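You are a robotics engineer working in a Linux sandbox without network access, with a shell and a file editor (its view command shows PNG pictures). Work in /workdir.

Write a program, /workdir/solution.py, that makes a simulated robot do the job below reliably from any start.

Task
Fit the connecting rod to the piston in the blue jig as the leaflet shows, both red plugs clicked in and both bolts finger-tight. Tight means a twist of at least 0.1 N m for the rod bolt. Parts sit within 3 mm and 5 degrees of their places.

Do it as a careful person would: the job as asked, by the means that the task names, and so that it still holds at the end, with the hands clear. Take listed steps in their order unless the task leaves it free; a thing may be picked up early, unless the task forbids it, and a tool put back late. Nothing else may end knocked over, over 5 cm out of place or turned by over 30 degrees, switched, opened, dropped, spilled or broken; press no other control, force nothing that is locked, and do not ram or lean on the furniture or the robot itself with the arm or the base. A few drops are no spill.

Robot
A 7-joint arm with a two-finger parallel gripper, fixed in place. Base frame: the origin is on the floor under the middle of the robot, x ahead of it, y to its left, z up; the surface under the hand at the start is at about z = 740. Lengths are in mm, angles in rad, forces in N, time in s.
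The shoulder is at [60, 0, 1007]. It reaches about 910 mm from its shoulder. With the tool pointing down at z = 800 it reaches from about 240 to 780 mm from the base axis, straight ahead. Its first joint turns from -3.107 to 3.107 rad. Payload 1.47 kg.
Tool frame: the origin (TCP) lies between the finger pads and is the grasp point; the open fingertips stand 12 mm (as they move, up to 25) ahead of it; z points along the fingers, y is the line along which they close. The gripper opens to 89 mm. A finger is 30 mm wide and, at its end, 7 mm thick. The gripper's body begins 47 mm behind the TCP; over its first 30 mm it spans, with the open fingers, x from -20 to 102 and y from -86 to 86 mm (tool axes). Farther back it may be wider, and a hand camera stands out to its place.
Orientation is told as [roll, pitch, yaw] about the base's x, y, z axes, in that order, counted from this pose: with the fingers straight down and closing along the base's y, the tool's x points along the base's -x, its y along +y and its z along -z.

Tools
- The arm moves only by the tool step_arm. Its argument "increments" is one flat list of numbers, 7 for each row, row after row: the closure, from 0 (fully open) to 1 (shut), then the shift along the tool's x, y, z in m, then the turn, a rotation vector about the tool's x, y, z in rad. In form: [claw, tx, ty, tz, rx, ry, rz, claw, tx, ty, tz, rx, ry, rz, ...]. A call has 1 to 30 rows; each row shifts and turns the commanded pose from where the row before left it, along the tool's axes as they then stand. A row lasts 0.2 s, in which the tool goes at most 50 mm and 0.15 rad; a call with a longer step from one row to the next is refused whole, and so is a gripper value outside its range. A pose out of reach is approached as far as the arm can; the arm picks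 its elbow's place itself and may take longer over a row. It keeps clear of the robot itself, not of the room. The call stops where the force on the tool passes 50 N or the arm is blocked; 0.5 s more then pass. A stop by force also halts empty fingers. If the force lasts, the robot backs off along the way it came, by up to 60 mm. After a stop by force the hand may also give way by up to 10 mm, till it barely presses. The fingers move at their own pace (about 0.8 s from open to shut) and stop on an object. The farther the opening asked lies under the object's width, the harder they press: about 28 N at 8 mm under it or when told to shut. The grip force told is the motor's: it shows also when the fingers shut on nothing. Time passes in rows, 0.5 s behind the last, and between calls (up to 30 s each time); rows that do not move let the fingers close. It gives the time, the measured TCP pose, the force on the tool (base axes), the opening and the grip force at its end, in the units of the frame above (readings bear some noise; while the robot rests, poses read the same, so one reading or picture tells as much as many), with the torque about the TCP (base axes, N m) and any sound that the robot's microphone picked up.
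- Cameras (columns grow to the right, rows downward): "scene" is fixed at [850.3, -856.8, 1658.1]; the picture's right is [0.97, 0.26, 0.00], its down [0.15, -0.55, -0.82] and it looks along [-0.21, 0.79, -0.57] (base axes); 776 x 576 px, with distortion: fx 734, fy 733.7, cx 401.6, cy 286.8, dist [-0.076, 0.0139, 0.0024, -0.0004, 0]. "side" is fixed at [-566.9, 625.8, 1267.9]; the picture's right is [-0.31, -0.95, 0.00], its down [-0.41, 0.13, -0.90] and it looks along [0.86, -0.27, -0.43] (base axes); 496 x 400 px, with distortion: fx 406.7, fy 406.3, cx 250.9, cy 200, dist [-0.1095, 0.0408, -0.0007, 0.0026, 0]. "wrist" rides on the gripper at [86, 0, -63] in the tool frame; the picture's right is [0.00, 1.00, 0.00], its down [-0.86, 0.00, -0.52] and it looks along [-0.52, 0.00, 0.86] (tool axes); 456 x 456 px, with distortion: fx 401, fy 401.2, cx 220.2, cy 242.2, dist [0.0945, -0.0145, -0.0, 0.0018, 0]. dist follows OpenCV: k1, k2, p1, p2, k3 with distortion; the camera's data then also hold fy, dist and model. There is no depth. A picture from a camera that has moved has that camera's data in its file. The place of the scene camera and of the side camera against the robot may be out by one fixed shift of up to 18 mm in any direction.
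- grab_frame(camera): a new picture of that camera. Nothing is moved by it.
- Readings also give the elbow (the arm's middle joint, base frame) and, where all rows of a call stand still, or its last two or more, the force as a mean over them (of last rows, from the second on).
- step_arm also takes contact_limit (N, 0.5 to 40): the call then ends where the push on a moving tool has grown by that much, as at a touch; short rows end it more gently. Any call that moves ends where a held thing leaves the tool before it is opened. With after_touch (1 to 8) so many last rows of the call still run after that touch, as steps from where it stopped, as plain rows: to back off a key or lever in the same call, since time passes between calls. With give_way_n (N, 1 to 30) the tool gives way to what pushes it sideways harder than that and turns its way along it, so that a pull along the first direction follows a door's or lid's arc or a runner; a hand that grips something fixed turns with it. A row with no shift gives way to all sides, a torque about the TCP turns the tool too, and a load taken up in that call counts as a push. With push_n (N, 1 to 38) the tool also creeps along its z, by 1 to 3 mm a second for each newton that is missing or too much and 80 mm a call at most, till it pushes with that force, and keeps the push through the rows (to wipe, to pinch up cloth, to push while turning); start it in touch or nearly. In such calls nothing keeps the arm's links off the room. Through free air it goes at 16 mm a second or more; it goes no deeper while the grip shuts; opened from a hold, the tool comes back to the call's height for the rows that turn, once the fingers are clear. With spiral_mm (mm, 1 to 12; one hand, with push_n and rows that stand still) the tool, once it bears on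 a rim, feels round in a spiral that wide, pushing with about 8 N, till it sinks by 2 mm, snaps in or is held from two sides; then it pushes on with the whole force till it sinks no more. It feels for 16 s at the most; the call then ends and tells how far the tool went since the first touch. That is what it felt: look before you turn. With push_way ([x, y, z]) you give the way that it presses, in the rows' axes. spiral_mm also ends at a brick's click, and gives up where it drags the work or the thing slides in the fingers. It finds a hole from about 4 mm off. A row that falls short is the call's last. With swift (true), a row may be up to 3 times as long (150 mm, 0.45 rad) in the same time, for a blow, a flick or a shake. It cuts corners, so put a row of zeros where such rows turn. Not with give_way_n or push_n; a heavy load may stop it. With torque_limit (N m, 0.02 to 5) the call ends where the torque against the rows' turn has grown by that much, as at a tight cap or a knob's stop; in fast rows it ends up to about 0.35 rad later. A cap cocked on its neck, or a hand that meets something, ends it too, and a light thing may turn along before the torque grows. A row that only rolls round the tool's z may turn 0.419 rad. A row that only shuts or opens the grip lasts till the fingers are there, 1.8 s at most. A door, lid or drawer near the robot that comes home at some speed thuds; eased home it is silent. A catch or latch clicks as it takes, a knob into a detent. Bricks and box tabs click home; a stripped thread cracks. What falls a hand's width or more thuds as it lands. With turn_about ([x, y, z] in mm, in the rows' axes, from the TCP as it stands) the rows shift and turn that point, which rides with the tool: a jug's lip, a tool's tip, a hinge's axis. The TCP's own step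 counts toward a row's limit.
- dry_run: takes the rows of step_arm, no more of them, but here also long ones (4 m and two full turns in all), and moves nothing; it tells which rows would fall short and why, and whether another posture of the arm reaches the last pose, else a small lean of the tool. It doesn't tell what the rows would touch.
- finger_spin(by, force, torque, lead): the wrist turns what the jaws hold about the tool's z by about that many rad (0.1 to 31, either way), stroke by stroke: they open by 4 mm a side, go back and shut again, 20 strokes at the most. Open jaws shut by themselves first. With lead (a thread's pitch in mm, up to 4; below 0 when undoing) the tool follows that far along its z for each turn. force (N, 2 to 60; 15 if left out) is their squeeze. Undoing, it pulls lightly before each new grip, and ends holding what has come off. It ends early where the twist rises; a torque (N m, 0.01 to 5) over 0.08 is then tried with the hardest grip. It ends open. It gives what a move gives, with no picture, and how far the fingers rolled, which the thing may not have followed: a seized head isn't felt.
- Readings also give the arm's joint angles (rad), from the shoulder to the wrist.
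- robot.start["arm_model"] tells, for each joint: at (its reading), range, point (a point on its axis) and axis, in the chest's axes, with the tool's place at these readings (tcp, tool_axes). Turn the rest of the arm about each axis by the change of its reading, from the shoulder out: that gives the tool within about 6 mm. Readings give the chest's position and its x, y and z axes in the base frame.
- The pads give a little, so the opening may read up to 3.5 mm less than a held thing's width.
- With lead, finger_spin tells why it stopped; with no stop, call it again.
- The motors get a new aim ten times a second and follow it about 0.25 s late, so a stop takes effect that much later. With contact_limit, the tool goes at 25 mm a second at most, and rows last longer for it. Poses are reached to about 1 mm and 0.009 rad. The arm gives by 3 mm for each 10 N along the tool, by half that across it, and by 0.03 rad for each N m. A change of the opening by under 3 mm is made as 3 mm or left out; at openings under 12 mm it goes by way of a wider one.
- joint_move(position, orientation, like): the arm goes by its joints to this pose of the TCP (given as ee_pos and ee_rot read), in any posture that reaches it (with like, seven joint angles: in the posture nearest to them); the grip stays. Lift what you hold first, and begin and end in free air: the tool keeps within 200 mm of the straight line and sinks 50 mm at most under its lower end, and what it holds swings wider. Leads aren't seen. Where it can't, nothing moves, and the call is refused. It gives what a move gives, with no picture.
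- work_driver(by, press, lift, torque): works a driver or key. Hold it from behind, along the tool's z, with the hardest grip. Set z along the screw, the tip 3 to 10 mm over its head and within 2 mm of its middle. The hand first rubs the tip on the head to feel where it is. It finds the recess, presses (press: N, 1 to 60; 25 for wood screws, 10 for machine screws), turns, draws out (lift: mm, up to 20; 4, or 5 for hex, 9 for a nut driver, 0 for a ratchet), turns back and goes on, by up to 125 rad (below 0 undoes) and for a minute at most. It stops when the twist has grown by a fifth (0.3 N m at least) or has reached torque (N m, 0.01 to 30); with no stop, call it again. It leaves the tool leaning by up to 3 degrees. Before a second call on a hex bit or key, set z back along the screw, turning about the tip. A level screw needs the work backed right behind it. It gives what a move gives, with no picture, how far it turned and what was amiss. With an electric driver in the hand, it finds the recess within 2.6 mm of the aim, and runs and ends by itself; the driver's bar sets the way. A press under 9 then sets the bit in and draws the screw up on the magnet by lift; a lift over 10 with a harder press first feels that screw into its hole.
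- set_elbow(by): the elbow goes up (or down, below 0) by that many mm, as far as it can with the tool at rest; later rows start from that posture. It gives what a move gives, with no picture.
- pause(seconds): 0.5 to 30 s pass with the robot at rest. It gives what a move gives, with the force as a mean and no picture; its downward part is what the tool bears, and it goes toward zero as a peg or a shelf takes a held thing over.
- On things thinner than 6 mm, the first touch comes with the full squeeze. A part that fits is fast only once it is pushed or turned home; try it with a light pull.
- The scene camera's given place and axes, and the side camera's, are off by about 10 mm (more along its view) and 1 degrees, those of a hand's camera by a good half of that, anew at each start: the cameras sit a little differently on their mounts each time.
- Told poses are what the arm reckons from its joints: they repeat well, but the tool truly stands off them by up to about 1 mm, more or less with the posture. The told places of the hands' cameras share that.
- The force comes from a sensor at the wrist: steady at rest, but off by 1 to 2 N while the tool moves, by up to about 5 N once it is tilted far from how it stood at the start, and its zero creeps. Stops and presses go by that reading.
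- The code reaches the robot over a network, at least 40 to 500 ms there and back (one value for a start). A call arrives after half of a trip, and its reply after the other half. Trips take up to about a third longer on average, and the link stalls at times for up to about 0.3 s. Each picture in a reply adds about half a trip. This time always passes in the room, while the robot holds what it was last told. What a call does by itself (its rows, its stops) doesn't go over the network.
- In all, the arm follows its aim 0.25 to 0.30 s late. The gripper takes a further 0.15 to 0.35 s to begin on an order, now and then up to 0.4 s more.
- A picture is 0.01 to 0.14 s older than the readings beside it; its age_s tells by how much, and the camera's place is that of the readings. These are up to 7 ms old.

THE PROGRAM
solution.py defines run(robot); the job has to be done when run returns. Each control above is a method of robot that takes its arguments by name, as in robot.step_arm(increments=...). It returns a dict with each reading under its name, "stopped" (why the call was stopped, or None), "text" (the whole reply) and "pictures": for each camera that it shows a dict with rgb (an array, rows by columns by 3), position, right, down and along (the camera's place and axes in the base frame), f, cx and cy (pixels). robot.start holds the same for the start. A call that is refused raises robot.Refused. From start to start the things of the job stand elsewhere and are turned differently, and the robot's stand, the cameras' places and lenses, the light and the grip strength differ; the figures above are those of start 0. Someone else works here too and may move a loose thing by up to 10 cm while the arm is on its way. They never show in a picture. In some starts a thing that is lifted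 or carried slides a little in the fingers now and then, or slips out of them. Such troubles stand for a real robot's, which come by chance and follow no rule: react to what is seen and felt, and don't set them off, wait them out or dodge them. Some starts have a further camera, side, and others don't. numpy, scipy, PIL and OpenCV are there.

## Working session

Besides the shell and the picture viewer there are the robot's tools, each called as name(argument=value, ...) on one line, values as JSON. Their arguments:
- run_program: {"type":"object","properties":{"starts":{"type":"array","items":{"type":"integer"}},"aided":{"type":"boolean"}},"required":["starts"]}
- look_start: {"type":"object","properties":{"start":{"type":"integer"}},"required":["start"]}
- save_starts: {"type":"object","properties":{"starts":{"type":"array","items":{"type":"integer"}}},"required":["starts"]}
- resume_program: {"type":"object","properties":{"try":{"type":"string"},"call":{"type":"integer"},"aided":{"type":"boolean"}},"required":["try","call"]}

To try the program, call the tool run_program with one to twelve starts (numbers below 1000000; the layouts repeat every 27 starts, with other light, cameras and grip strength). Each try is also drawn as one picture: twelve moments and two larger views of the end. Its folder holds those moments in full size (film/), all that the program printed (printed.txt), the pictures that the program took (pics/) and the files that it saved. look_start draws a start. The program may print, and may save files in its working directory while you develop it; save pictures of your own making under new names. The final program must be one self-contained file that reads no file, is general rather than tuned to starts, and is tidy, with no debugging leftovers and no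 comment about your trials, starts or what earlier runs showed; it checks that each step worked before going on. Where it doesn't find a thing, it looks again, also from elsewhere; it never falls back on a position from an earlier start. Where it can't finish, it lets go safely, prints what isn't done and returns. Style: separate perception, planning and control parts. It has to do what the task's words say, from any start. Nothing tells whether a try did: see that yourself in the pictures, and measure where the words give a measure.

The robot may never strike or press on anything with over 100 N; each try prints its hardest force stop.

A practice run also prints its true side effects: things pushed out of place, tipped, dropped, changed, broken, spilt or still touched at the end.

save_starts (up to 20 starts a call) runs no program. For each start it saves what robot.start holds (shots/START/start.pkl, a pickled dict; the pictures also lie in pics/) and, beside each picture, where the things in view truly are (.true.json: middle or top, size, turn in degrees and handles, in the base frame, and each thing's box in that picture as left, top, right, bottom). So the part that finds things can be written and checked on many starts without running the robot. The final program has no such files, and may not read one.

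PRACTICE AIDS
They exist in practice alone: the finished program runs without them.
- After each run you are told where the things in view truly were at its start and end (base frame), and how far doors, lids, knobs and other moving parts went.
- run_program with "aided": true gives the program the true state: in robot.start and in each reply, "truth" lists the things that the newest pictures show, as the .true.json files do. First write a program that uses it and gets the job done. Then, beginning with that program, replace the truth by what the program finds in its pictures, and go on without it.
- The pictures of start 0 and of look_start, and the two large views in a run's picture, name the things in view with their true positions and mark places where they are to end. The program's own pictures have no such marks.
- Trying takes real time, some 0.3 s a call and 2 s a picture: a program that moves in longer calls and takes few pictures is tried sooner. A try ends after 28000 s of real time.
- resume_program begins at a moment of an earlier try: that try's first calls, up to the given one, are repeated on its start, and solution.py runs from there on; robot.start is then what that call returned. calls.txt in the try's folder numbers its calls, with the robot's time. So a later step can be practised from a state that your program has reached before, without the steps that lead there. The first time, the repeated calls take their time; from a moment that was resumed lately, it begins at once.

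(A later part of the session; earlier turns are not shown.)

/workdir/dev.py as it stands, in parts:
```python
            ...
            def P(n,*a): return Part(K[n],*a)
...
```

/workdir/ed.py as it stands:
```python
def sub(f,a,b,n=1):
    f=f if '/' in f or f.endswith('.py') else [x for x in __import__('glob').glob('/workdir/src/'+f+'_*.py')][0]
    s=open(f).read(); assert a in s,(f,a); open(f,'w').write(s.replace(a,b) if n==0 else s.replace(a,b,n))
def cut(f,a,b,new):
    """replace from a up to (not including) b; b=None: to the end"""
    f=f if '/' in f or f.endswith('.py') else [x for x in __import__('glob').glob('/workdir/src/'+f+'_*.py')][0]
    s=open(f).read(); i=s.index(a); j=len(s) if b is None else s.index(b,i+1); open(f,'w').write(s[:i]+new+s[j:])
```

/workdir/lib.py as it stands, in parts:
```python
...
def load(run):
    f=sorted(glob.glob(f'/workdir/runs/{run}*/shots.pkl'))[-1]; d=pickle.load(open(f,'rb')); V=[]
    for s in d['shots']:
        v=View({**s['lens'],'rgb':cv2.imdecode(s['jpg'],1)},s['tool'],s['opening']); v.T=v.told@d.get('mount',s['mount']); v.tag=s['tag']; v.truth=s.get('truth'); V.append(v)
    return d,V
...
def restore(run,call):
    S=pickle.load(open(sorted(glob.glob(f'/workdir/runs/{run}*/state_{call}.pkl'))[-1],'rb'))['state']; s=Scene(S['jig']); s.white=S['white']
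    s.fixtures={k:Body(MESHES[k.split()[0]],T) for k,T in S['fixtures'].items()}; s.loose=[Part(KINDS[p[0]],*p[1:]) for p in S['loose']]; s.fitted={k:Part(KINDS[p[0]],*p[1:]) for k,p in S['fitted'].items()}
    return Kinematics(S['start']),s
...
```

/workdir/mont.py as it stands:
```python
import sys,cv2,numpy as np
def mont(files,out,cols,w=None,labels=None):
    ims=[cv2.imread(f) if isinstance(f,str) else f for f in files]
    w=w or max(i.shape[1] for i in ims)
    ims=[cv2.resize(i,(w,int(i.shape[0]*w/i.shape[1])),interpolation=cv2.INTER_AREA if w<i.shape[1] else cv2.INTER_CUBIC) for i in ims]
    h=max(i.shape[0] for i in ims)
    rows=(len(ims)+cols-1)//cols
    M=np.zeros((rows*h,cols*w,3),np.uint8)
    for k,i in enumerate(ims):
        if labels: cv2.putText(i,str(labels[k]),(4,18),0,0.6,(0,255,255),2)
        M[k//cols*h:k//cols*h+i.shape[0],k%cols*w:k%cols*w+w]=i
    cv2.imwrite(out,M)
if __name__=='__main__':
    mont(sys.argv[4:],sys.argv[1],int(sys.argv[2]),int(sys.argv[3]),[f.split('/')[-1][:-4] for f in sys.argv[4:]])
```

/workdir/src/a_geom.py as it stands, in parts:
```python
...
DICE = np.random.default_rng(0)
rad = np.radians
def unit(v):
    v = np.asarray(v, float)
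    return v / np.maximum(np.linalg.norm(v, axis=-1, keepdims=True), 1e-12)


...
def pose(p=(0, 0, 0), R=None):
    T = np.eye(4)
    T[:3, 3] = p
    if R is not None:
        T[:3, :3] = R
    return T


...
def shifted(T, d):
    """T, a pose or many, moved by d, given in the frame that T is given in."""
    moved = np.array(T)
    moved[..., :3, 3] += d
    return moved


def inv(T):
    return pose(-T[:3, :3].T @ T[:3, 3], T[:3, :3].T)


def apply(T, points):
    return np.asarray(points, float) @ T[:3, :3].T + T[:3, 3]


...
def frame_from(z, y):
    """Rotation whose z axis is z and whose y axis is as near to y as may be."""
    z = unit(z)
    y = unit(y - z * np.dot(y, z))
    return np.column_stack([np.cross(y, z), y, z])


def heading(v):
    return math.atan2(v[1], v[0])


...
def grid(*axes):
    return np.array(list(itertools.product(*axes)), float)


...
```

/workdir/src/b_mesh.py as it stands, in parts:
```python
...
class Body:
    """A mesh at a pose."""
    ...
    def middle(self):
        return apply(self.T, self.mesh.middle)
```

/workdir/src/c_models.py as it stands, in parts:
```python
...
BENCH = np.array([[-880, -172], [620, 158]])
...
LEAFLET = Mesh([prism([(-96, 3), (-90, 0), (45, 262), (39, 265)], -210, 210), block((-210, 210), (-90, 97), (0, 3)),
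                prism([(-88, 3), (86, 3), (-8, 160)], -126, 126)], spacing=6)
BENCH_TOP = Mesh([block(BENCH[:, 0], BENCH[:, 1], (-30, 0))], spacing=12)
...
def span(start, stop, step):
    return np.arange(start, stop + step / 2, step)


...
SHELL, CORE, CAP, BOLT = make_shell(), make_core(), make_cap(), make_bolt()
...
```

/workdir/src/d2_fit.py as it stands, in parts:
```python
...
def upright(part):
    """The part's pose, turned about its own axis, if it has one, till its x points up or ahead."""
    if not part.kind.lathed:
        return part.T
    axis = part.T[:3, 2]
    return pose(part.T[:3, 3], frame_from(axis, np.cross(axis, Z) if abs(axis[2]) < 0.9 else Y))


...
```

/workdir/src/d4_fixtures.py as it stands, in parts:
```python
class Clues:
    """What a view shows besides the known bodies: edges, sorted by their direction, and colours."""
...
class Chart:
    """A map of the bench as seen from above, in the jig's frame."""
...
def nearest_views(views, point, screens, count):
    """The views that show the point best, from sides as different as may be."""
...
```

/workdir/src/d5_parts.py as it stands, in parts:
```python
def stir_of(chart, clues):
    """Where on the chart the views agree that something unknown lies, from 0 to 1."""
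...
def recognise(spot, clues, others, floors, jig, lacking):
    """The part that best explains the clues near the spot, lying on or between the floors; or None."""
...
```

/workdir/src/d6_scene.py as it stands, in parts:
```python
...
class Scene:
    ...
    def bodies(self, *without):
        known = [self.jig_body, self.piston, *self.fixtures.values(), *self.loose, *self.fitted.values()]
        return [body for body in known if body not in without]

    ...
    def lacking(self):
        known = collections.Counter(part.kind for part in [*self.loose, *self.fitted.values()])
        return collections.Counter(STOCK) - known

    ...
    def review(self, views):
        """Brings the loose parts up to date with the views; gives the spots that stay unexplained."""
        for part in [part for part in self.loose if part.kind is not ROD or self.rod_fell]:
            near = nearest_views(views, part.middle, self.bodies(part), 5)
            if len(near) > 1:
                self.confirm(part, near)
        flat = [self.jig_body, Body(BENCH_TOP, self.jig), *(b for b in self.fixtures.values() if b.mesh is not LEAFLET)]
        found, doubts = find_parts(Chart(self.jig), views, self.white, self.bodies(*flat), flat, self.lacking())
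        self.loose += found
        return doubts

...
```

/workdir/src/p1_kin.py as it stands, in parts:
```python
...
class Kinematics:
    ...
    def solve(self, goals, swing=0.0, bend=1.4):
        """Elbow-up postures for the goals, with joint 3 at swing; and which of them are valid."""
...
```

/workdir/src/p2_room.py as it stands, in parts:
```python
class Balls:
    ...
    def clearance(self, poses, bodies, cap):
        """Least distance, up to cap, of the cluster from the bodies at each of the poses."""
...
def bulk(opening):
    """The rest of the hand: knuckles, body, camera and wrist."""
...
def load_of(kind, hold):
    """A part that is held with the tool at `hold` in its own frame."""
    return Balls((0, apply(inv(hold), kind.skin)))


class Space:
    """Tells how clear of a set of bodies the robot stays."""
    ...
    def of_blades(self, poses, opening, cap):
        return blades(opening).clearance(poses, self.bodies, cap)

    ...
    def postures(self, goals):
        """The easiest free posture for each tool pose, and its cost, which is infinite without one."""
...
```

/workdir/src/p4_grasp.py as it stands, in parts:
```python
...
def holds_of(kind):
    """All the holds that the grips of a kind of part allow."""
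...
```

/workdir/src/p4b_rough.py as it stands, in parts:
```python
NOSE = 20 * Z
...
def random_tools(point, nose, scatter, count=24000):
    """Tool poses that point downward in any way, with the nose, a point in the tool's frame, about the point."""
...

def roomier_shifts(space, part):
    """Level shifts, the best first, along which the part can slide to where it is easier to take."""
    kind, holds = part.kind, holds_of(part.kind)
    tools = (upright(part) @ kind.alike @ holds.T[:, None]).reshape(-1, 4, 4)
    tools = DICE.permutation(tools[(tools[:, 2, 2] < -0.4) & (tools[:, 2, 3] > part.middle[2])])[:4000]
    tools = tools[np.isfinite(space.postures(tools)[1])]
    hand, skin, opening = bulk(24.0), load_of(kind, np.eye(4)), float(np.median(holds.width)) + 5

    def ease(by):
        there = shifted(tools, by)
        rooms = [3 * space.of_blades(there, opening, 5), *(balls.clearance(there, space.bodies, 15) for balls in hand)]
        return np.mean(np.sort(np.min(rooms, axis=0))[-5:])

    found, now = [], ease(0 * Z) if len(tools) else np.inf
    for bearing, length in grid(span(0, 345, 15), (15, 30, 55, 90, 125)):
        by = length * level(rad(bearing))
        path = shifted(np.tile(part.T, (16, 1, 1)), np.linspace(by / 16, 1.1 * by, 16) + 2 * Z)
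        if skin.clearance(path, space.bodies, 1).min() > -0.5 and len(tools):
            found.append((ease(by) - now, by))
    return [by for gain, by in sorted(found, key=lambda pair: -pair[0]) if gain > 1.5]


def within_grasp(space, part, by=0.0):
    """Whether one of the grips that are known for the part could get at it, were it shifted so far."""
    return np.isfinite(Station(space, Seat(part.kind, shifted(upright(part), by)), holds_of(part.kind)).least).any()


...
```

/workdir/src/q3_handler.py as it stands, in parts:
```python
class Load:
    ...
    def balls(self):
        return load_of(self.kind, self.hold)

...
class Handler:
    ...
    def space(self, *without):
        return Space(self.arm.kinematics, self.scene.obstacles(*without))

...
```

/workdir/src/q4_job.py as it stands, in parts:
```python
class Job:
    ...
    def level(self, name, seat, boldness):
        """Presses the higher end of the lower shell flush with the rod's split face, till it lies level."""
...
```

```bash
cd /workdir; grep -n -v "pads\|jig seen\|true_up" runs/051_start24/log.txt | cut -c1-220 | (head -40; echo ...; tail -60)
```

```text
1:cal [-9.4  5.5  7.8] r[ 0.3  0.2 -0.4] mount [  5.2  -1.4 -11.9] r[ 0.1 -0.   0.5] 4
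2:cal [ 0.2 -0.1  0.1] r[-0.  -0.   0.5] mount [  3.5  -1.1 -11.7] r[0.1 0.3 0.1] 20
3:fixtures stand [142.  -7.] wide board [-214.  -19.] narrow board [281. -33.] leaflet [-551.   -5.] 4s
4:cal [-0.   0.1 -0.3] r[-0.   0.  -0.1] mount [  3.8  -1.3 -11.4] r[0.1 0.2 0.1] 25
5:fixtures stand [142.  -7.] wide board [-214.  -19.] narrow board [281. -33.] leaflet [-552.   -5.] 4s
6:review 25 new: plug [-215.3  -38.9   27.1] z[ 1.   -0.05 -0.01] 0.40; plug [ 285.6 -122.4   26.6] z[-1.   -0.06  0.  ] 0.39; core [  90.1 -116.9   27.7] lying 0.55; pin [-47.8 124.   13.9] lying 0.48; sleeve [ -61.9 -1
7:== rod 0.0 [c95 p24] clock 163 real 251 cpu 70
8:  confirm True rod [142.5  -6.8 167.8] z[0. 0. 1.] 0.55 by 0.4 mm 0.1 deg [c105 p26]
9:  plan ('[142.5  -6.8 161.2] tilt 0 lean -0 cam 97', 'w 24.0 op 37', '') 1s
11:  picked op 23.9 refit 0.7 mm 0.1 deg [c116 p28]
13:  SHOVE pin [-47.8 124.   13.9] lying 0.48 None 4s
15:  SHOVE shell [403.2 113.8   0.2] lying 0.50 None 0s
17:  SHOVE bolt [-126.3  143.2    8.5] lying 0.38 None 80s
18:  carried [  0.4   0.7 189.4] tilt 0 lean 0 cam 90 gap 0 op 32.0 [c123 p31]
21:  touch 8 [  1.    0.1 189.3] F[-0.1  0.7 -2.1] op 23.9 the force on the tool changed by as much as w to go 2.8 [c128 p32]
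22:  advanced short -0.3 [  1.    0.1 189.3] F[-0.1  0.7 -2.1] op 23.9 the force on the tool changed by as much as w [c128 p32]
23:  left [  0.5  -0.  234.5] F[-0.7  0.3  0.4] op 32.0  [c130 p32]
24:  check 0.55 [ 0.8 -0.5  0.2] r[-0.   0.   0.1] true [ 0.  1. -0.] tilt 0 [c137 p34]
25:== pin 0.0 [c137 p34] clock 361 real 680 cpu 249
26:  confirm True pin [-47.8 124.3  14.1] lying 0.59 by 0.4 mm 0.1 deg [c152 p36]
27:  plan None 2s
28:  ROUGH ('[-59.7 115.9  32.8] tilt 41 lean -8 cam -128', 'w 68.0 op 72', 'STAGE [ 180.  -127.    13.7]') 37s
29:  route LJJJL 2s
30:  picked op 65.2 refit 1.1 mm 0.0 deg [c169 p38]
31:  carried [ 178.3 -131.    38.1] tilt 13 lean -7 cam -70 gap 0 op 72.0 [c174 p38]
32:  touch 4 [ 178.6 -130.    38.5] F[-0.1 -0.1 -1.2] op 64.8 the force on the tool changed by as much as w to go 5.5 [c176 p38]
33:  advanced short 0.4 [ 178.6 -130.    38.5] F[-0.1 -0.1 -1.2] op 64.8 the force on the tool changed by as much as w [c176 p38]
34:  left [ 176.4 -140.2   81.3] F[-0.  -0.1  0.5] op 72.4  [c178 p38]
35:  confirm True pin [ 179.5 -125.9   13.4] lying 0.49 by 1.1 mm 3.6 deg [c186 p40]
36:  plan ('[ 206.3 -117.3   29.5] tilt 10 lean -0 cam 18', 'w 27.4 op 40', '') 2s
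37:  picked op 27.2 refit 0.4 mm 0.0 deg [c197 p42]
38:  carried [-65.5  -0.   77.2] tilt 10 lean -0 cam -180 gap 37 op 35.4 [c202 p42]
40:  carried [-64.7   0.1  76.4] tilt 13 lean -0 cam -180 gap 37 op 35.4 [c205 p43]
43:  advanced short 0.9 [-65.8  -0.3  76.2] F[-1.2  0.1  0.4] op 26.8  [c210 p44]
44:  left [-76.3  -0.2 119.5] F[-0.  -0.1  0.2] op 35.6  [c212 p44]
46:  advanced short -2.6 [-59.8  -0.   68.6] F[-0.6  0.  -0.1] op 4.9  [c219 p45]
47:== right plug 0.0 [c220 p45] clock 608 real 971 cpu 325
48:  confirm True plug [ 285.6 -121.9   26.6] z[-1.   -0.06  0.  ] 0.40 by 0.4 mm 0.1 deg [c230 p47]
49:  plan ('[ 307.3 -120.7   37.9] tilt 7 lean -0 cam 3', 'w 15.5 op 28', '') 1s
50:  picked op 15.1 refit 0.3 mm 0.5 deg [c240 p49]
...
153:  ROUGH ('[401.9 111.4  38.4] tilt 73 lean 13 cam 109', 'w 36.0 op 40', 'STAGE [ 100. -127.    0.]') 22s
154:  left [386.9  70.9  52.3] F[0.8 1.1 0.4] op 40.0  [c600 p124]
155:  !!! the jaws did not close on the shell as they should [c600 p124]
156:== upper shell 1.5 [c600 p124] clock 1472 real 1795 cpu 465
157:  confirm False shell [417.7 133.2   0.2] lying 0.46 by 0.0 mm 0.0 deg [c608 p126]
158:  search shell [417.7 133.2  13.4]
159:    review 6 new:  doubts [[621.0, 158.0], [603.0, 158.0], [618.0, 2.0], [618.0, 20.0], [618.0, 38.0], [330.0, 23.0], [618.0, 56.0], [330.0, 2.0]] lacking ['shell'] 18s [c634 p132]
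160:Traceback (most recent call last):
161:  File "solution.py", line 2912, in run
162:    if 'RESUME' not in globals(): _run(robot)
163:                                  ~~~~^^^^^^^
164:  File "solution.py", line 2806, in run
165:    job.work()
166:    ~~~~~~~~^^
167:  File "solution.py", line 2626, in work
168:    self.fit(name, seat, 0.5 * attempt)
169:    ~~~~~~~~^^^^^^^^^^^^^^^^^^^^^^^^^^^
170:  File "solution.py", line 2830, in g
171:    try: r=f(*a,**k)
172:           ~^^^^^^^^
173:  File "solution.py", line 2636, in fit
174:    self.handler.fetch(seat, boldness)
175:    ~~~~~~~~~~~~~~~~~~^^^^^^^^^^^^^^^^
176:  File "solution.py", line 2571, in fetch
177:    part, views = self.lookout.locate(seat)
178:                  ~~~~~~~~~~~~~~~~~~~^^^^^^
179:  File "solution.py", line 2390, in locate
180:    self.search(seat.kind, part.middle)
181:    ~~~~~~~~~~~^^^^^^^^^^^^^^^^^^^^^^^^
182:  File "solution.py", line 2830, in g
183:    try: r=f(*a,**k)
184:           ~^^^^^^^^
185:  File "solution.py", line 2379, in search
186:    self._follow_up(scene.review(views), kind)
187:    ~~~~~~~~~~~~~~~^^^^^^^^^^^^^^^^^^^^^^^^^^^
188:  File "solution.py", line 2364, in _follow_up
189:    self.scene.review(self.close_look(Part(PIN, pose(spot + 12 * Z)), 3))
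190:    ~~~~~~~~~~~~~~~~~^^^^^^^^^^^^^^^^^^^^^^^^^^^^^^^^^^^^^^^^^^^^^^^^^^^^
191:  File "solution.py", line 2830, in g
192:    try: r=f(*a,**k)
193:           ~^^^^^^^^
194:  File "solution.py", line 1196, in review
195:    found, doubts = find_parts(Chart(self.jig), views, self.white, self.bodies(*flat), flat, self.lacking())
196:                    ~~~~~~~~~~^^^^^^^^^^^^^^^^^^^^^^^^^^^^^^^^^^^^^^^^^^^^^^^^^^^^^^^^^^^^^^^^^^^^^^^^^^^^^^
197:  File "solution.py", line 1079, in find_parts
198:    stir, found, doubts = stir_of(chart, list(clues.values())), [], []
199:                          ~~~~~~~^^^^^^^^^^^^^^^^^^^^^^^^^^^^^
200:  File "solution.py", line 1024, in stir_of
201:    found.append(middle_values(layers, 0.25) * (np.isfinite(layers).sum(0) > 1))
202:                 ~~~~~~~~~~~~~^^^^^^^^^^^^^^
203:  File "solution.py", line 938, in middle_values
204:    return np.nan_to_num(np.take_along_axis(np.sort(layers, axis=0), rank, 0)[0])
205:                         ~~~~~~~~~~~~~~~~~~^^^^^^^^^^^^^^^^^^^^^^^^^^^^^^^^^^
207:    return arr[_make_along_axis_idx(arr_shape, indices, axis)]
208:           ~~~^^^^^^^^^^^^^^^^^^^^^^^^^^^^^^^^^^^^^^^^^^^^^^^^
209:IndexError: index 0 is out of bounds for axis 0 with size 0
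210:
211:FINAL pin [0 1 1]/22; lower shell [-1  1  0]/1; core [ 0  0 -1]/2;
212:end [c634 p132] clock 1532 real 1853 cpu 485
```

```bash
cd /workdir; cat pics.py; sed -n 135,158p runs/051_start24/log.txt | cut -c1-200; export OMP_NUM_THREADS=1 OPENBLAS_NUM_THREADS=1; python pics.py 051_start24 122 124 125 126 127 128 129 130 -o; cat src/p6_look.py src/d5_parts.py
```

```text
# pics.py RUN n n n ... [-o] : montage of program pictures (with -o: model overlay; -z: zoom on load/last body)
exec(open('/workdir/lib.py').read())
a=[x for x in sys.argv[2:] if x[0]!='-']; fl=[x for x in sys.argv[2:] if x[0]=='-']
f=sorted(glob.glob(f'/workdir/runs/{sys.argv[1]}*/shots.pkl'))[-1]; d=pickle.load(open(f,'rb')); ims=[]
M={'jig':JIG,'piston':PISTON,'stand':STAND,'wide':WIDE_BOARD,'narrow':NARROW_BOARD,'leaflet':LEAFLET,**{k.name:k.mesh for k in STOCK}}
for n in a:
    s=d['shots'][int(n)]; v=View({**s['lens'],'rgb':cv2.imdecode(s['jpg'],1)},s['tool'],s['opening']); v.T=v.told@s['mount']
    B=[Body(M[k],T) for k,T in s['bodies']]+([Body(M[s['load'][0]],v.tool@inv(s['load'][1]))] if s['load'] else [])
    z=[x[2:] for x in fl if x.startswith('-z')]
    if z:
        c=[b for b in B if b.mesh is M[z[0]]]; b=min(c,key=lambda b:np.linalg.norm(v.project(b.middle)-v.centre))
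        im=overlay(v,[b],[x for x in B if x is not b]+v.fingers,size=400,pad=30,draw='-o' in fl)
    else: im=overlay(v,B,v.fingers,size=456,crop=False,draw='-o' in fl)
    cv2.putText(im,s['tag'],(4,14),0,.45,(0,255,255),1); ims.append(im)
w=min(len(ims),3 if len(ims) in(5,6,9) else 4)
while len(ims)%w: ims.append(ims[0]*0)
if os.path.exists('v/a.png'): os.remove('v/a.png')
cv2.imwrite('v/a.png',np.vstack([np.hstack(ims[i:i+w]) for i in range(0,len(ims),w)]))
  !!! the jaws did not close on the shell as they should [c501 p100]
== upper shell 0.5 [c501 p100] clock 1252 real 1592 cpu 405
  confirm False shell [403.3 114.7   0.2] lying 0.49 by 0.0 mm 0.0 deg [c509 p102]
  search shell [403.3 114.7  13.4]
    review 6 new: shell [411.5 122.4   0.2] lying 0.48 doubts [] lacking [] 4s [c533 p108]
  confirm True shell [411.4 122.7   0.3] lying 0.51 by 0.3 mm 0.2 deg [c541 p110]
  plan None 0s
  SHOVE shell [411.4 122.7   0.3] lying 0.51 None 0s
  ROUGH ('[392.3 103.8  40.1] tilt 39 lean -39 cam -27', 'w 28.0 op 32', 'STAGE [ 100. -127.    0.]') 21s
  left [380.6  77.8  74.5] F[ 0.3  0.8 -0.4] op 32.0  [c550 p112]
  !!! the jaws did not close on the shell as they should [c550 p112]
== upper shell 1.0 [c550 p112] clock 1360 real 1691 cpu 432
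  confirm False shell [411.4 122.7   0.3] lying 0.51 by 0.0 mm 0.0 deg [c558 p114]
  search shell [411.4 122.6  13.5]
      confirm True cap [383.7 -72.2  -0.2] lying 0.40 by 0.3 mm 0.0 deg [c579 p120]
    review 6 new: shell [417.8 133.    0.3] lying 0.45 doubts [[612.0, 50.0], [615.0, 158.0]] lacking [] 7s [c579 p120]
  confirm True shell [417.7 133.2   0.2] lying 0.46 by 0.2 mm 0.1 deg [c588 p122]
  plan None 0s
  ROUGH ('[401.9 111.4  38.4] tilt 73 lean 13 cam 109', 'w 36.0 op 40', 'STAGE [ 100. -127.    0.]') 22s
  left [386.9  70.9  52.3] F[0.8 1.1 0.4] op 40.0  [c600 p124]
  !!! the jaws did not close on the shell as they should [c600 p124]
== upper shell 1.5 [c600 p124] clock 1472 real 1795 cpu 465
  confirm False shell [417.7 133.2   0.2] lying 0.46 by 0.0 mm 0.0 deg [c608 p126]
  search shell [417.7 133.2  13.4]
def viewpoints(space, camera, targets, distances, slants):
    """Tool poses in free air from which the wrist camera looks at a target, their postures and costs."""
    in_hand, opening, poses = inv(camera.tool) @ camera.T, round(camera.opening, 0), []
    for distance, bearing, slant, roll in grid(distances, span(0, 315, 45), slants, (0, 90, 180, 270)):
        along = math.sin(rad(slant)) * level(rad(bearing)) - math.cos(rad(slant)) * Z
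        if slant or not roll:
            T = pose(-distance * along, frame_from(along, level(rad(bearing + roll)))) @ inv(in_hand)
            poses += [shifted(T, target) for target in targets]
    poses = np.array(poses)
    poses = poses[(poses[:, 2, 2] < -0.3) & space.kinematics.in_reach(poses)]
    poses = poses[(space.of_bulk(poses, 88.0, 16) > 15) & (space.of_blades(poses, 88.0, 16) > 15)]
    q, costs = space.postures(poses)
    good = np.flatnonzero(np.isfinite(costs))
    good = good[space.margins(q[good], opening, None, poses[good]) > Router.AIR]
    return poses[good], q[good], costs[good]


def plan_looks(space, camera, posture, options, points, screens, near, want, most):
    """Poses and postures, out of the options, whose pictures show each point from `want` sides.

    Screens are the bodies that may hide a point; a picture counts fully up to the range `near`.
    """
    poses, q, costs = options
    if not len(poses):
        return []
    views = [camera.moved(T) for T in poses]
    ways = np.array([view.position for view in views])[:, None] - points
    worth = np.array([view.sees(points, screens) for view in views]) * np.minimum(near / np.linalg.norm(ways, axis=2), 1)
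    ways, lack, chosen = unit(ways), np.full(len(points), float(want)), []
    costs = costs + 0.25 * np.abs(q - posture) @ Router.EFFORT
    while len(chosen) < most:
        gains = np.minimum(worth, lack) @ lack
        best = int(np.argmax(gains / (6 + costs)))
        if gains[best] < 0.2:
            break
        chosen.append(best)
        lack = np.maximum(lack - worth[best], 0)
        apart = np.linalg.norm(ways - ways[best], axis=2)
        worth = worth * np.where(worth[best] > 0, np.minimum(apart / 0.6, 1), 1)
    tour = []
    while chosen:
        nearest = min(chosen, key=lambda i: np.abs(q[i] - posture) @ Router.EFFORT)
        chosen.remove(nearest)
        posture = q[nearest]
        tour.append((poses[nearest], posture))
    return tour


def stir_of(chart, clues):
    """Where on the chart the views agree that something unknown lies, from 0 to 1."""
    disc, stirs = cv2.getStructuringElement(cv2.MORPH_ELLIPSE, (15, 15)), []
    for clue in clues:
        colourful = np.maximum(likeness(clue.tints, "red", 0.3), likeness(clue.tints, "yellow", 0.3))
        stir = np.maximum(clue.edges.max(0), colourful)
        stirs.append(cv2.GaussianBlur(cv2.morphologyEx(stir, cv2.MORPH_CLOSE, disc), (0, 0), 2))
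    views, masks = [clue.view for clue in clues], [clue.open for clue in clues]
    found = []
    for height in (6, 15, 26):
        layers = chart.layers(views, stirs, masks, height)
        found.append(middle_values(layers, 0.25) * (np.isfinite(layers).sum(0) > 1))
    return cv2.GaussianBlur(np.max(found, axis=0), (0, 0), 1)


def colour_error(part, clues):
    """How far the middle tint of the pixels that the part would cover is from its own."""
    tints = np.concatenate([clue.tints[clue.view.silhouette([part]) & clue.open] for clue in clues])
    return np.linalg.norm(np.median(tints, axis=0) - TINTS[part.kind.colour]) if len(tints) else 0.0


def shows_colour(clues, spot, colour):
    around = (spot + grid(span(-14, 14, 2), span(-14, 14, 2), [12]))[None]
    shares = [np.mean(likeness(sample(clue.tints, clue.view.project(around)), colour, 0.3) > 0.6) for clue in clues]
    return np.median(shares) > 0.04


def convincing(kind):
    """The share of its edges that has to show, for a part to be believed.

    Its colour may speak for it, and of a sleeve often little but the bore stands out from the bench.
    """
    return 0.33 if kind.colour == "grey" and kind is not SLEEVE else 0.27


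def credible(part, others, jig, lacking):
    """Whether a part that has just been found is likely to be real: the odder it lies, the better it has to show."""
    skin = apply(part.T, part.kind.skin)
    sunk = min(body.mesh.distance(apply(inv(body.T), skin), 5).min() for body in others)
    odd = not part.lying and part.kind.colour not in ("red", "yellow")
    return (-2.5 < sunk < 3 and in_box(apply(inv(jig), part.middle)[:2], *BENCH)
            and part.share > convincing(part.kind) + 0.07 * odd + 0.15 * (lacking[part.kind] <= 0))


def recognise(spot, clues, others, floors, jig, lacking):
    """The part that best explains the clues near the spot, lying on or between the floors; or None."""
    views, guesses = [clue.view for clue in clues], []
    for kind in STOCK:
        if (kind is not ROD or lacking[ROD] > 0) and shows_colour(clues, spot, kind.colour):
            reach, step = (56, 4) if kind is ROD else (min(kind.mesh.radius, 36), 2)
            shifts = grid(span(-reach, reach, step), span(-reach, reach, step), floors)
            shifts = shifts[np.hypot(*shifts[:, :2].T) <= reach]
            found = [best_shift(Part(kind, shifted(T, spot)), clues[:4], others, shifts) for T in kind.lies]
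            guesses += [(support, Part(kind, T)) for support, T in sorted(found, key=lambda guess: -guess[0])[:3]]
    parts = [measured(part, views, others, jig[2, 3], (6, 4, 2, 2))
             for _, part in sorted(guesses, key=lambda guess: -guess[0])[:9]]
    parts = [part for part in parts if credible(part, others, jig, lacking) and colour_error(part, clues) < 0.3]
    return max(parts, key=lambda part: (part.share - 0.24) * part.length, default=None)


def find_parts(chart, views, white, solid, flat, lacking):
    """The parts that the views show besides the known bodies, and the spots that stay unexplained.

    Faint traces are followed only while parts are lacking.
    """
    clues = {view: Clues(view, white, solid, flat) for view in views}
    stir, found, doubts = stir_of(chart, list(clues.values())), [], []
    lacking = collections.Counter(lacking)
    while stir.max() > (0.3 if +lacking else 0.55) and len(doubts) < (8 if +lacking else 3):
        spot, others = chart.points[np.unravel_index(np.argmax(stir), stir.shape)], [*solid, *flat, *found]
        stir[np.linalg.norm(chart.points - spot, axis=2) < 16] = 0
        near = [clues[view] for view in nearest_views(views, spot + 12 * Z, others, 6)]
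        raised = any(body.mesh.distance(apply(inv(body.T), spot + 6 * Z), 40) < 40
                     for body in flat if body.mesh is not BENCH_TOP)
        floors = (0, 4, 8, 11.5) if raised else (0,)
        part = recognise(spot, near, others, floors, chart.jig, lacking) if len(near) > 1 else None
        if part is None:
            doubts.append(spot)
            continue
        found.append(part)
        lacking[part.kind] -= 1
        for height in (5, 15, 26):
            stir[part.mesh.distance(apply(inv(part.T), chart.points + height * Z), 20) < 18] = 0
        for clue in clues.values():
            clue.explain(part)
    return found, doubts
```

View /workdir/v/a.png

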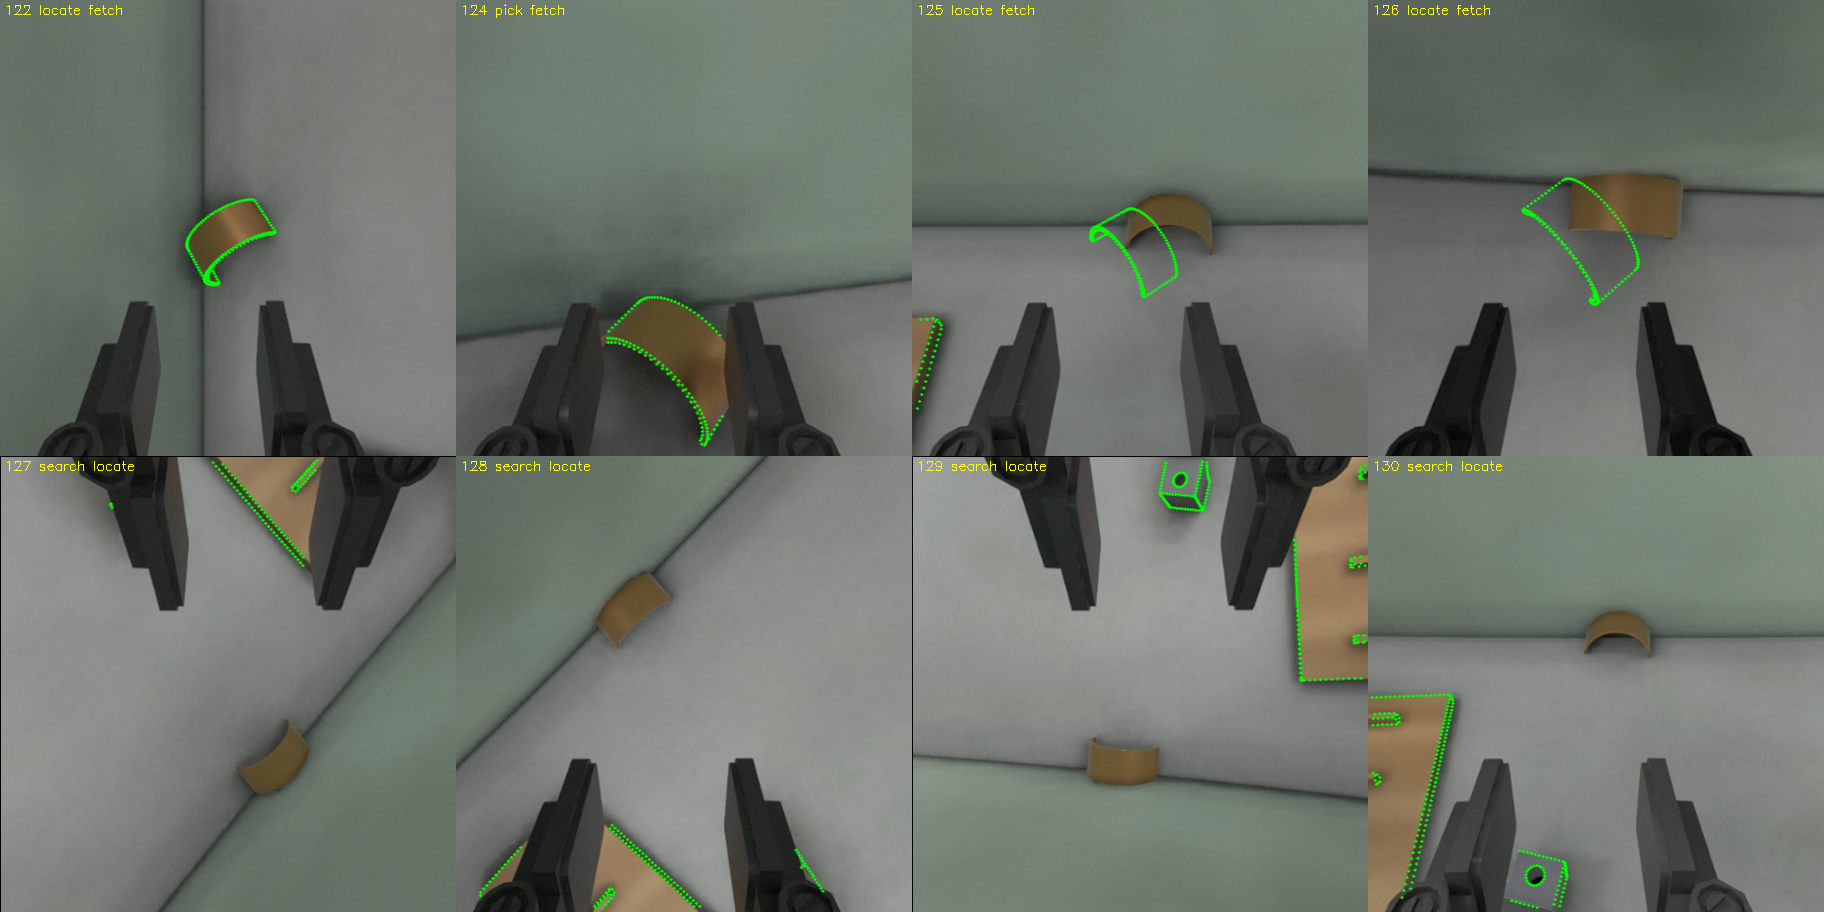

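```bash
cd /workdir; export OMP_NUM_THREADS=1 OPENBLAS_NUM_THREADS=1; cat > t47.py <<'E'
exec(open('/workdir/lib.py').read())
d,V=load('051_start24'); K,s=restore('051_start24',600); J=s.jig
s.loose=[p for p in s.loose if p.kind is not SHELL]
views=V[127:133]
flat=[s.jig_body,Body(BENCH_TOP,J),*(b for b in s.fixtures.values() if b.mesh is not LEAFLET)]
ch=Chart(J); clues={v:Clues(v,s.white,s.bodies(*flat),flat) for v in views}
stir=stir_of(ch,list(clues.values())); P=apply(inv(J),ch.points)
m=(abs(P[...,0]-420)<50)&(P[...,1]>100); print(stir[m].max(),P[m][stir[m].argmax()], P[...,1].max())
ims=[(c.open*128+127*c.edges.max(0).clip(0,1)).astype(np.uint8) for c in clues.values()]
cv2.imwrite('v/a.png',np.vstack([np.hstack(ims[:3]),np.hstack(ims[3:])]))
E
python t47.py; sed -n 1,75p src/d4_fixtures.py; grep -n "^BENCH\|^ROOM\|^WALL" -A2 src/c_models.py
```

```text
0.4379313 [465. 137.   0.] 158.00000000000017
class Clues:
    """What a view shows besides the known bodies: edges, sorted by their direction, and colours."""

    DIRECTIONS = 8

    def __init__(self, view, white, solid, flat):
        """Things may lie on the flat bodies, but not on the solid ones."""
        self.view, self.tints = view, view.tints - white
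        known = cv2.dilate(view.silhouette([*solid, *view.fingers]).astype(np.uint8), np.ones((5, 5)))
        self.open = (known == 0) & ~view.silhouette([Body(s, body.T) for body in flat for s in body.mesh.solids[1:]])
        for body in flat:
            Outline(view, body, [other for other in flat if other is not body]).draw(known, 4)
        self.unknown = known == 0
        gx, gy = view.gradients
        xx, xy, yy = (np.einsum("ijk,ijk->ij", a, b) for a, b in ((gx, gx), (gx, gy), (gy, gy)))
        floor = 1.0 + np.median(np.sqrt(xx + yy))
        self.edges = []
        for angle in np.arange(self.DIRECTIONS) * np.pi / self.DIRECTIONS:
            across = np.maximum(xx * math.cos(angle) ** 2 + xy * math.sin(2 * angle) + yy * math.sin(angle) ** 2, 0)
            clear = np.maximum(np.sqrt(across) - 1.5 * np.sqrt(np.abs(xx + yy - across)) - floor, 0) * self.unknown
            self.edges.append(cv2.GaussianBlur(cv2.dilate(clear / (clear + 6), np.ones((3, 3))), (0, 0), 1.0))
        self.edges = np.array(self.edges)

    def explain(self, body):
        """Takes the edges of a body that has been found out of the clues."""
        covered = cv2.dilate(self.view.silhouette([body]).astype(np.uint8), np.ones((5, 5))) > 0
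        self.edges[:, covered], self.unknown[covered] = 0, False

    def support(self, body, others, shifts):
        """For each shift of the body, how far its outline runs along edges, less what chance would give."""
        outline = Outline(self.view, body, [*others, *self.view.fingers])
        some = slice(None, None, 1 + len(outline.uv) // 70)
        uv = outline.uv[some] + np.einsum("nij,sj->sni", outline.slopes[some], shifts, optimize=True)
        column, row = np.moveaxis(np.clip(np.rint(uv).astype(int), 0, self.view.size - 1), 2, 0)
        angles = np.arctan2(*outline.normals[some].T[::-1])
        direction = np.rint(angles / np.pi * self.DIRECTIONS).astype(int) % self.DIRECTIONS
        found = self.edges[direction, row, column] - np.where(self.unknown[row, column], 0.3, 0.1)
        return found @ outline.weights[some] * some.step


def best_shift(body, clues, others, shifts):
    """The support of the body at the best of the shifts, and its pose there."""
    support = sum(clue.support(body, others, shifts) for clue in clues)
    return support.max(), shifted(body.T, shifts[np.argmax(support)])


class Chart:
    """A map of the bench as seen from above, in the jig's frame."""

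    CELL = 3.0

    def __init__(self, jig):
        self.jig = jig
        xs, ys = span(-480, BENCH[1, 0], self.CELL), span(BENCH[0, 1], BENCH[1, 1], self.CELL)
        self.points = apply(jig, np.stack([*np.meshgrid(xs, ys), np.zeros((len(ys), len(xs)))], -1))

    def layers(self, views, images, masks, height):
        """What each image shows of the level at that height: NaN where its mask or its frame hides it."""
        found = []
        for view, image, mask in zip(views, images, masks):
            uv = view.project(self.points + height * Z)
            layer = sample(image.astype(np.float32), uv)
            layer[~view.within(uv) | (sample(mask.astype(np.uint8), uv) == 0)] = np.nan
            found.append(layer)
        return np.array(found)


def middle_values(layers, share=0.5):
    """The value at that share of the way from the least to the greatest of the layers; 0 where none has one."""
    count = np.isfinite(layers).sum(0, keepdims=True)
    rank = np.floor(share * np.maximum(count - 1, 0) + 0.5).astype(int)
    return np.nan_to_num(np.take_along_axis(np.sort(layers, axis=0), rank, 0)[0])


def likeness(tints, colour, tolerance=0.2):
5:BENCH_HEIGHT = 740.5
6-SPLIT_HEIGHT = 196.1      # of the rod's split face, when the rod hangs in the jig
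7-STAND_HEIGHT = 168.0      # of the same face in the orange stand
--
13:WALL = 164.0
14:BENCH = np.array([[-880, -172], [620, 158]])
15-TINTS = {"grey": (0, 0), "wood": (0.22, -0.4), "copper": (0.35, -0.5), "orange": (0.62, -0.72), "red": (1.0, 0),
16-         "yellow": (0.17, -1.15), "blue": (-0.5, 0.42)}
--
73:BENCH_TOP = Mesh([block(BENCH[:, 0], BENCH[:, 1], (-30, 0))], spacing=12)
74:ROOM = Mesh([block(BENCH[:, 0], BENCH[:, 1], (-60, 0)), block((-1500, 1500), (WALL, 400), (-60, 1200)),
75-             block((-1500, 1500), (130, 400), (425, 1200))], spacing=500)
76-LOW_THINGS = Mesh([block(BENCH[:, 0], BENCH[:, 1], (0, 62))], spacing=500)
```

```bash
cd /workdir; export OMP_NUM_THREADS=1 OPENBLAS_NUM_THREADS=1; cat >> t47.py <<'E'
for t in V[130].truth:
    if 'shell' in t['name']: print(apply(inv(J),np.array(t['centre'])))
from matplotlib import cm
E
sed -i '$d' t47.py; cat >> t47.py <<'E'
sub=stir[P[:,0,1]>80][:,(P[0,:,0]>380)&(P[0,:,0]<500)]; np.set_printoptions(linewidth=250); print((sub[::2,::2]*10).round().astype(int))
for spot in ([465,137,0],[440,150,0]):
    spot=apply(J,np.array(spot,float)); others=s.bodies(*flat)+flat
    near=[clues[v] for v in nearest_views(views,spot+12*Z,others,6)]
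    p=recognise(spot,near,others,(0,),J,s.lacking()); print(len(near),p and (p.kind.name,apply(inv(J),p.middle),p.share))
E
python t47.py
```

```text
0.4379313 [465. 137.   0.] 158.00000000000017
[ -1.08   1.01 183.35]
[440.89 149.1   13.69]
[[0 0 0 0 0 0 0 0 0 0 0 0 0 0 0 0 0 0 0 0]
 [0 0 0 0 0 0 0 0 0 0 0 0 0 0 0 0 0 0 0 0]
 [0 0 0 0 0 0 0 0 0 0 0 0 0 0 0 0 0 0 0 0]
 [0 0 0 0 0 0 0 0 0 0 0 0 0 0 0 0 0 0 0 0]
 [0 0 0 0 0 0 0 0 0 0 0 0 0 0 0 0 0 0 0 0]
 [0 0 0 0 0 0 0 0 0 1 0 0 0 0 0 0 0 0 0 0]
 [0 0 0 0 0 0 1 1 1 1 1 1 1 0 0 0 0 0 0 0]
 [0 0 1 1 1 1 1 1 1 2 1 2 2 1 1 1 1 0 0 0]
 [0 0 1 1 1 2 3 3 3 3 3 3 3 4 3 2 1 1 0 0]
 [0 0 1 1 2 3 4 4 4 4 3 3 4 4 4 3 2 1 0 0]
 [1 1 1 1 2 3 3 3 2 2 2 2 2 2 4 3 2 1 1 1]
 [2 2 2 2 3 3 2 1 1 1 1 1 1 2 3 4 2 2 1 1]
 [3 3 3 3 4 4 3 2 2 2 2 2 2 3 4 4 4 3 3 3]]
6 ('shell', array([440.68, 148.19,  13.5 ]), np.float64(0.4191298148300898))
6 ('shell', array([440.66, 148.18,  13.5 ]), np.float64(0.41846211229855046))
```

View /workdir/v/a.png

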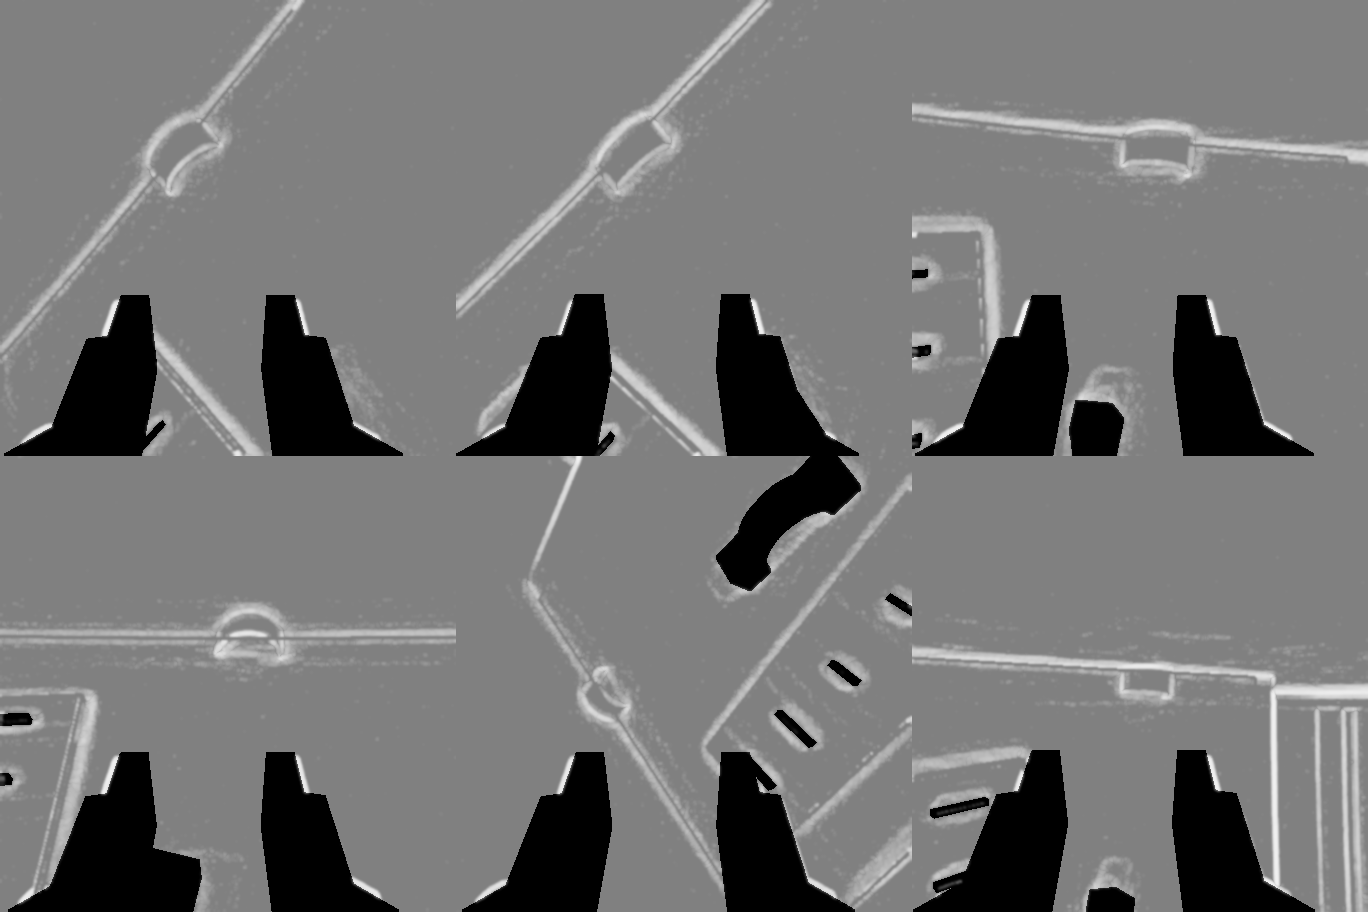

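```bash
cd /workdir; export OMP_NUM_THREADS=1 OPENBLAS_NUM_THREADS=1; cp -r src old/src_052; cat > /tmp/e.py <<'E'
from ed import *
sub('d4','span(-480, BENCH[1, 0], self.CELL)','span(-480, BENCH[1, 0] - 30, self.CELL)')
sub('d5','(8 if +lacking else 3)','(14 if +lacking else 3)')
sub('d6','''gives the spots that stay unexplained."""
        for part in''','''gives the spots that stay unexplained."""
        if len(views) < 2:
            return []
        for part in''')
cut('/workdir/src/p4b_rough.py','def roomier_shifts','def within_grasp','''def roomier_shifts(space, part):
    """Level shifts, the best first, along which the part can slide to where it is easier to take."""
    kind, holds, kinematics = part.kind, holds_of(part.kind), space.kinematics
    tools = (upright(part) @ kind.alike @ holds.T[:, None]).reshape(-1, 4, 4)
    tools = DICE.permutation(tools[(tools[:, 2, 2] < -0.4) & (tools[:, 2, 3] > part.middle[2])])[:4000]
    nearer = shifted(tools, 120 * level(heading(kinematics.shoulder - part.middle)))
    tools = tools[np.isfinite(space.postures(tools)[1]) | np.isfinite(space.postures(nearer)[1])]
    hand, skin, opening = bulk(24.0), load_of(kind, np.eye(4)), float(np.median(holds.width)) + 5

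    def ease(by):
        there = shifted(tools, by)
        rooms = [3 * space.of_blades(there, opening, 5), *(balls.clearance(there, space.bodies, 15) for balls in hand)]
        return np.mean(np.sort(np.min([*rooms, 0.5 * kinematics.slack(there)], axis=0))[-5:])

    found, now = [], ease(0 * Z) if len(tools) else np.inf
    for bearing, length in grid(span(0, 345, 15), (15, 30, 55, 90, 125)):
        by = length * level(rad(bearing))
        path = shifted(np.tile(part.T, (16, 1, 1)), np.linspace(by / 16, 1.1 * by, 16) + 2 * Z)
        if skin.clearance(path, space.bodies, 1).min() > -0.5 and len(tools):
            found.append((ease(by) - now, by))
    return [by for gain, by in sorted(found, key=lambda pair: -pair[0]) if gain > 1.5]


''')
E
python /tmp/e.py; cat > t48.py <<'E'
exec(open('/workdir/lib.py').read())
K,s=restore('051_start24',95); J=s.jig
# true reach limit of the wrist
T=np.array([pose(K.shoulder+[x,0,-250+z],frame_from(unit(np.array([t,0,-1.])),Y)) for x in span(300,950,5) for z in (0,50) for t in (-.3,0,.5,1,2)])
q,ok=K.solve(T); w=np.linalg.norm(T[:,:3,3]-247*T[:,:3,2]-K.shoulder,axis=1); print(w[ok].max(), w[~ok&(w>500)].min(), np.sort(w[~ok&(w>500)])[:20])
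print(K.low,K.high)
E
python t48.py; cat src/p2_room.py | sed -n 55,122p
```

```text
    """A part that is held with the tool at `hold` in its own frame."""
    return Balls((0, apply(inv(hold), kind.skin)))


class Space:
    """Tells how clear of a set of bodies the robot stays."""

    def __init__(self, kinematics, bodies):
        self.kinematics = kinematics
        self.bodies = [*bodies, Body(PEDESTAL, np.eye(4))]

    def of_bulk(self, poses, opening, cap):
        least = np.full(len(poses), float(cap))
        for balls in bulk(opening):
            index = np.flatnonzero(least > 0)
            found = balls.clearance(poses[index], [*self.bodies, Body(TRUNK, np.eye(4))], cap)
            least[index] = np.minimum(least[index], found)
        return least

    def of_blades(self, poses, opening, cap):
        return blades(opening).clearance(poses, self.bodies, cap)

    def of_arm(self, q, cap):
        _, joints, _ = self.kinematics.forward(q)
        elbow, wrist, neck = joints[:, 3], joints[:, 5], joints[:, 6]
        shares = np.linspace(0, 1, 6)[:, None, None]
        centres = np.concatenate([elbow + shares * (wrist - elbow), [(wrist + neck) / 2]])
        radii = np.array([105, 95, 85, 75, 70, 70, 65])[:, None]
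        found = [body.mesh.distance(apply(inv(body.T), centres), 105 + cap) - radii for body in self.bodies]
        found.append(TRUNK.distance(centres[3:], 105 + cap) - 40)
        return np.minimum(np.concatenate(found).min(0), cap)

    def margins(self, q, opening, load=None, poses=None, cap=15):
        """Least clearance of the whole robot and its load in each of the postures."""
        poses = self.kinematics.forward(q)[0] if poses is None else poses
        found = [self.of_bulk(poses, opening, cap + 2) - 2, self.of_blades(poses, opening, cap), self.of_arm(q, cap)]
        if load is not None:
            found.append(load.clearance(poses, self.bodies, cap))
        return np.min(found, axis=0)

    def postures(self, goals):
        """The easiest free posture for each tool pose, and its cost, which is infinite without one."""
        best, costs = np.zeros((len(goals), 7)), np.full(len(goals), np.inf)
        index = np.flatnonzero(self.kinematics.in_reach(goals))
        for swing, bend in ((0, 1.4), (0, -0.7), (0.7, 1.0), (-0.7, 1.0)):
            if not len(index):
                break
            q, reached = self.kinematics.solve(goals[index], swing, bend)
            room = self.of_arm(q, 25)
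            cost = np.where(reached & (room > 3), self.kinematics.strain(q) + 0.003 * (25 - room) ** 2, np.inf)
            better = cost < costs[index]
            best[index[better]], costs[index[better]] = q[better], cost[better]
            index = index[(costs[index] > 0.5) & (q[:, 3] > 0.9)]
        return best, costs

    def line(self, q, start, end, opening, load=None, least=0.5):
        """The posture at the end of a straight move from posture q, or None if it is not free."""
        count = 2 + int(np.dot(gap(start, end), (1, 150)) / 6)
        poses = np.array([between(start, end, s) for s in np.linspace(0, 1, count)])
        path, reached = self.kinematics.refine(poses, np.tile(q, (count, 1)))
        if not reached.all() or not self.kinematics.within_limits(path[1:]).all():
            return None
        if np.abs(np.diff(path, axis=0)).max() > 0.15:
            return None
        margins = self.margins(path, opening, load, poses, cap=5)
        return path[-1] if margins.min() > min(least, margins[0] - 0.3, max(margins[-1] - 0.3, 0.5)) else None

Traceback (most recent call last):
  File "/workdir/t48.py", line 5, in <module>
    q,ok=K.solve(T); w=np.linalg.norm(T[:,:3,3]-247*T[:,:3,2]-K.shoulder,axis=1); print(w[ok].max(), w[~ok&(w>500)].min(), np.sort(w[~ok&(w>500)])[:20])
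                                                                                        ~~~~~~~~~^^
ValueError: zero-size array to reduction operation maximum which has no identity
```

```bash
cd /workdir; export OMP_NUM_THREADS=1 OPENBLAS_NUM_THREADS=1; cat > t48.py <<'E'
exec(open('/workdir/lib.py').read())
K,s=restore('051_start24',95); J=s.jig
T=random_tools(apply(J,np.array([403,114,20.])),NOSE,[60,60,5],6000)
q,c=Space(K,[]).postures(T); ok=np.isfinite(c); w=np.linalg.norm(T[:,:3,3]-247*T[:,:3,2]-K.shoulder,axis=1)
for lo in range(600,760,10):
    m=(w>=lo)&(w<lo+10); print(lo,m.sum(),ok[m].mean().round(2), q[m&ok,3].mean().round(2) if (m&ok).any() else '')
print(K.low,K.high,apply(inv(J),K.shoulder))
E
python t48.py 2>&1 | grep -v Warn
```

```text
  m=(w>=lo)&(w<lo+10); print(lo,m.sum(),ok[m].mean().round(2), q[m&ok,3].mean().round(2) if (m&ok).any() else '')
  ret = ret.dtype.type(ret / rcount)
600 0 nan 
610 9 1.0 1.01
620 98 0.94 0.97
630 101 0.86 0.94
640 105 0.86 0.89
650 117 0.92 0.91
660 111 0.89 0.88
670 129 0.9 0.83
680 124 0.9 0.79
690 125 0.73 0.72
700 115 0.48 0.66
710 120 0.09 0.6
720 116 0.0 
730 131 0.0 
740 134 0.0 
750 114 0.0 
[-3.05 -2.02 -3.05 -0.05 -3.05 -1.66 -3.05] [3.05 2.06 3.05 3.16 3.05 3.11 3.05] [-247.26 -443.2   266.19]
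```

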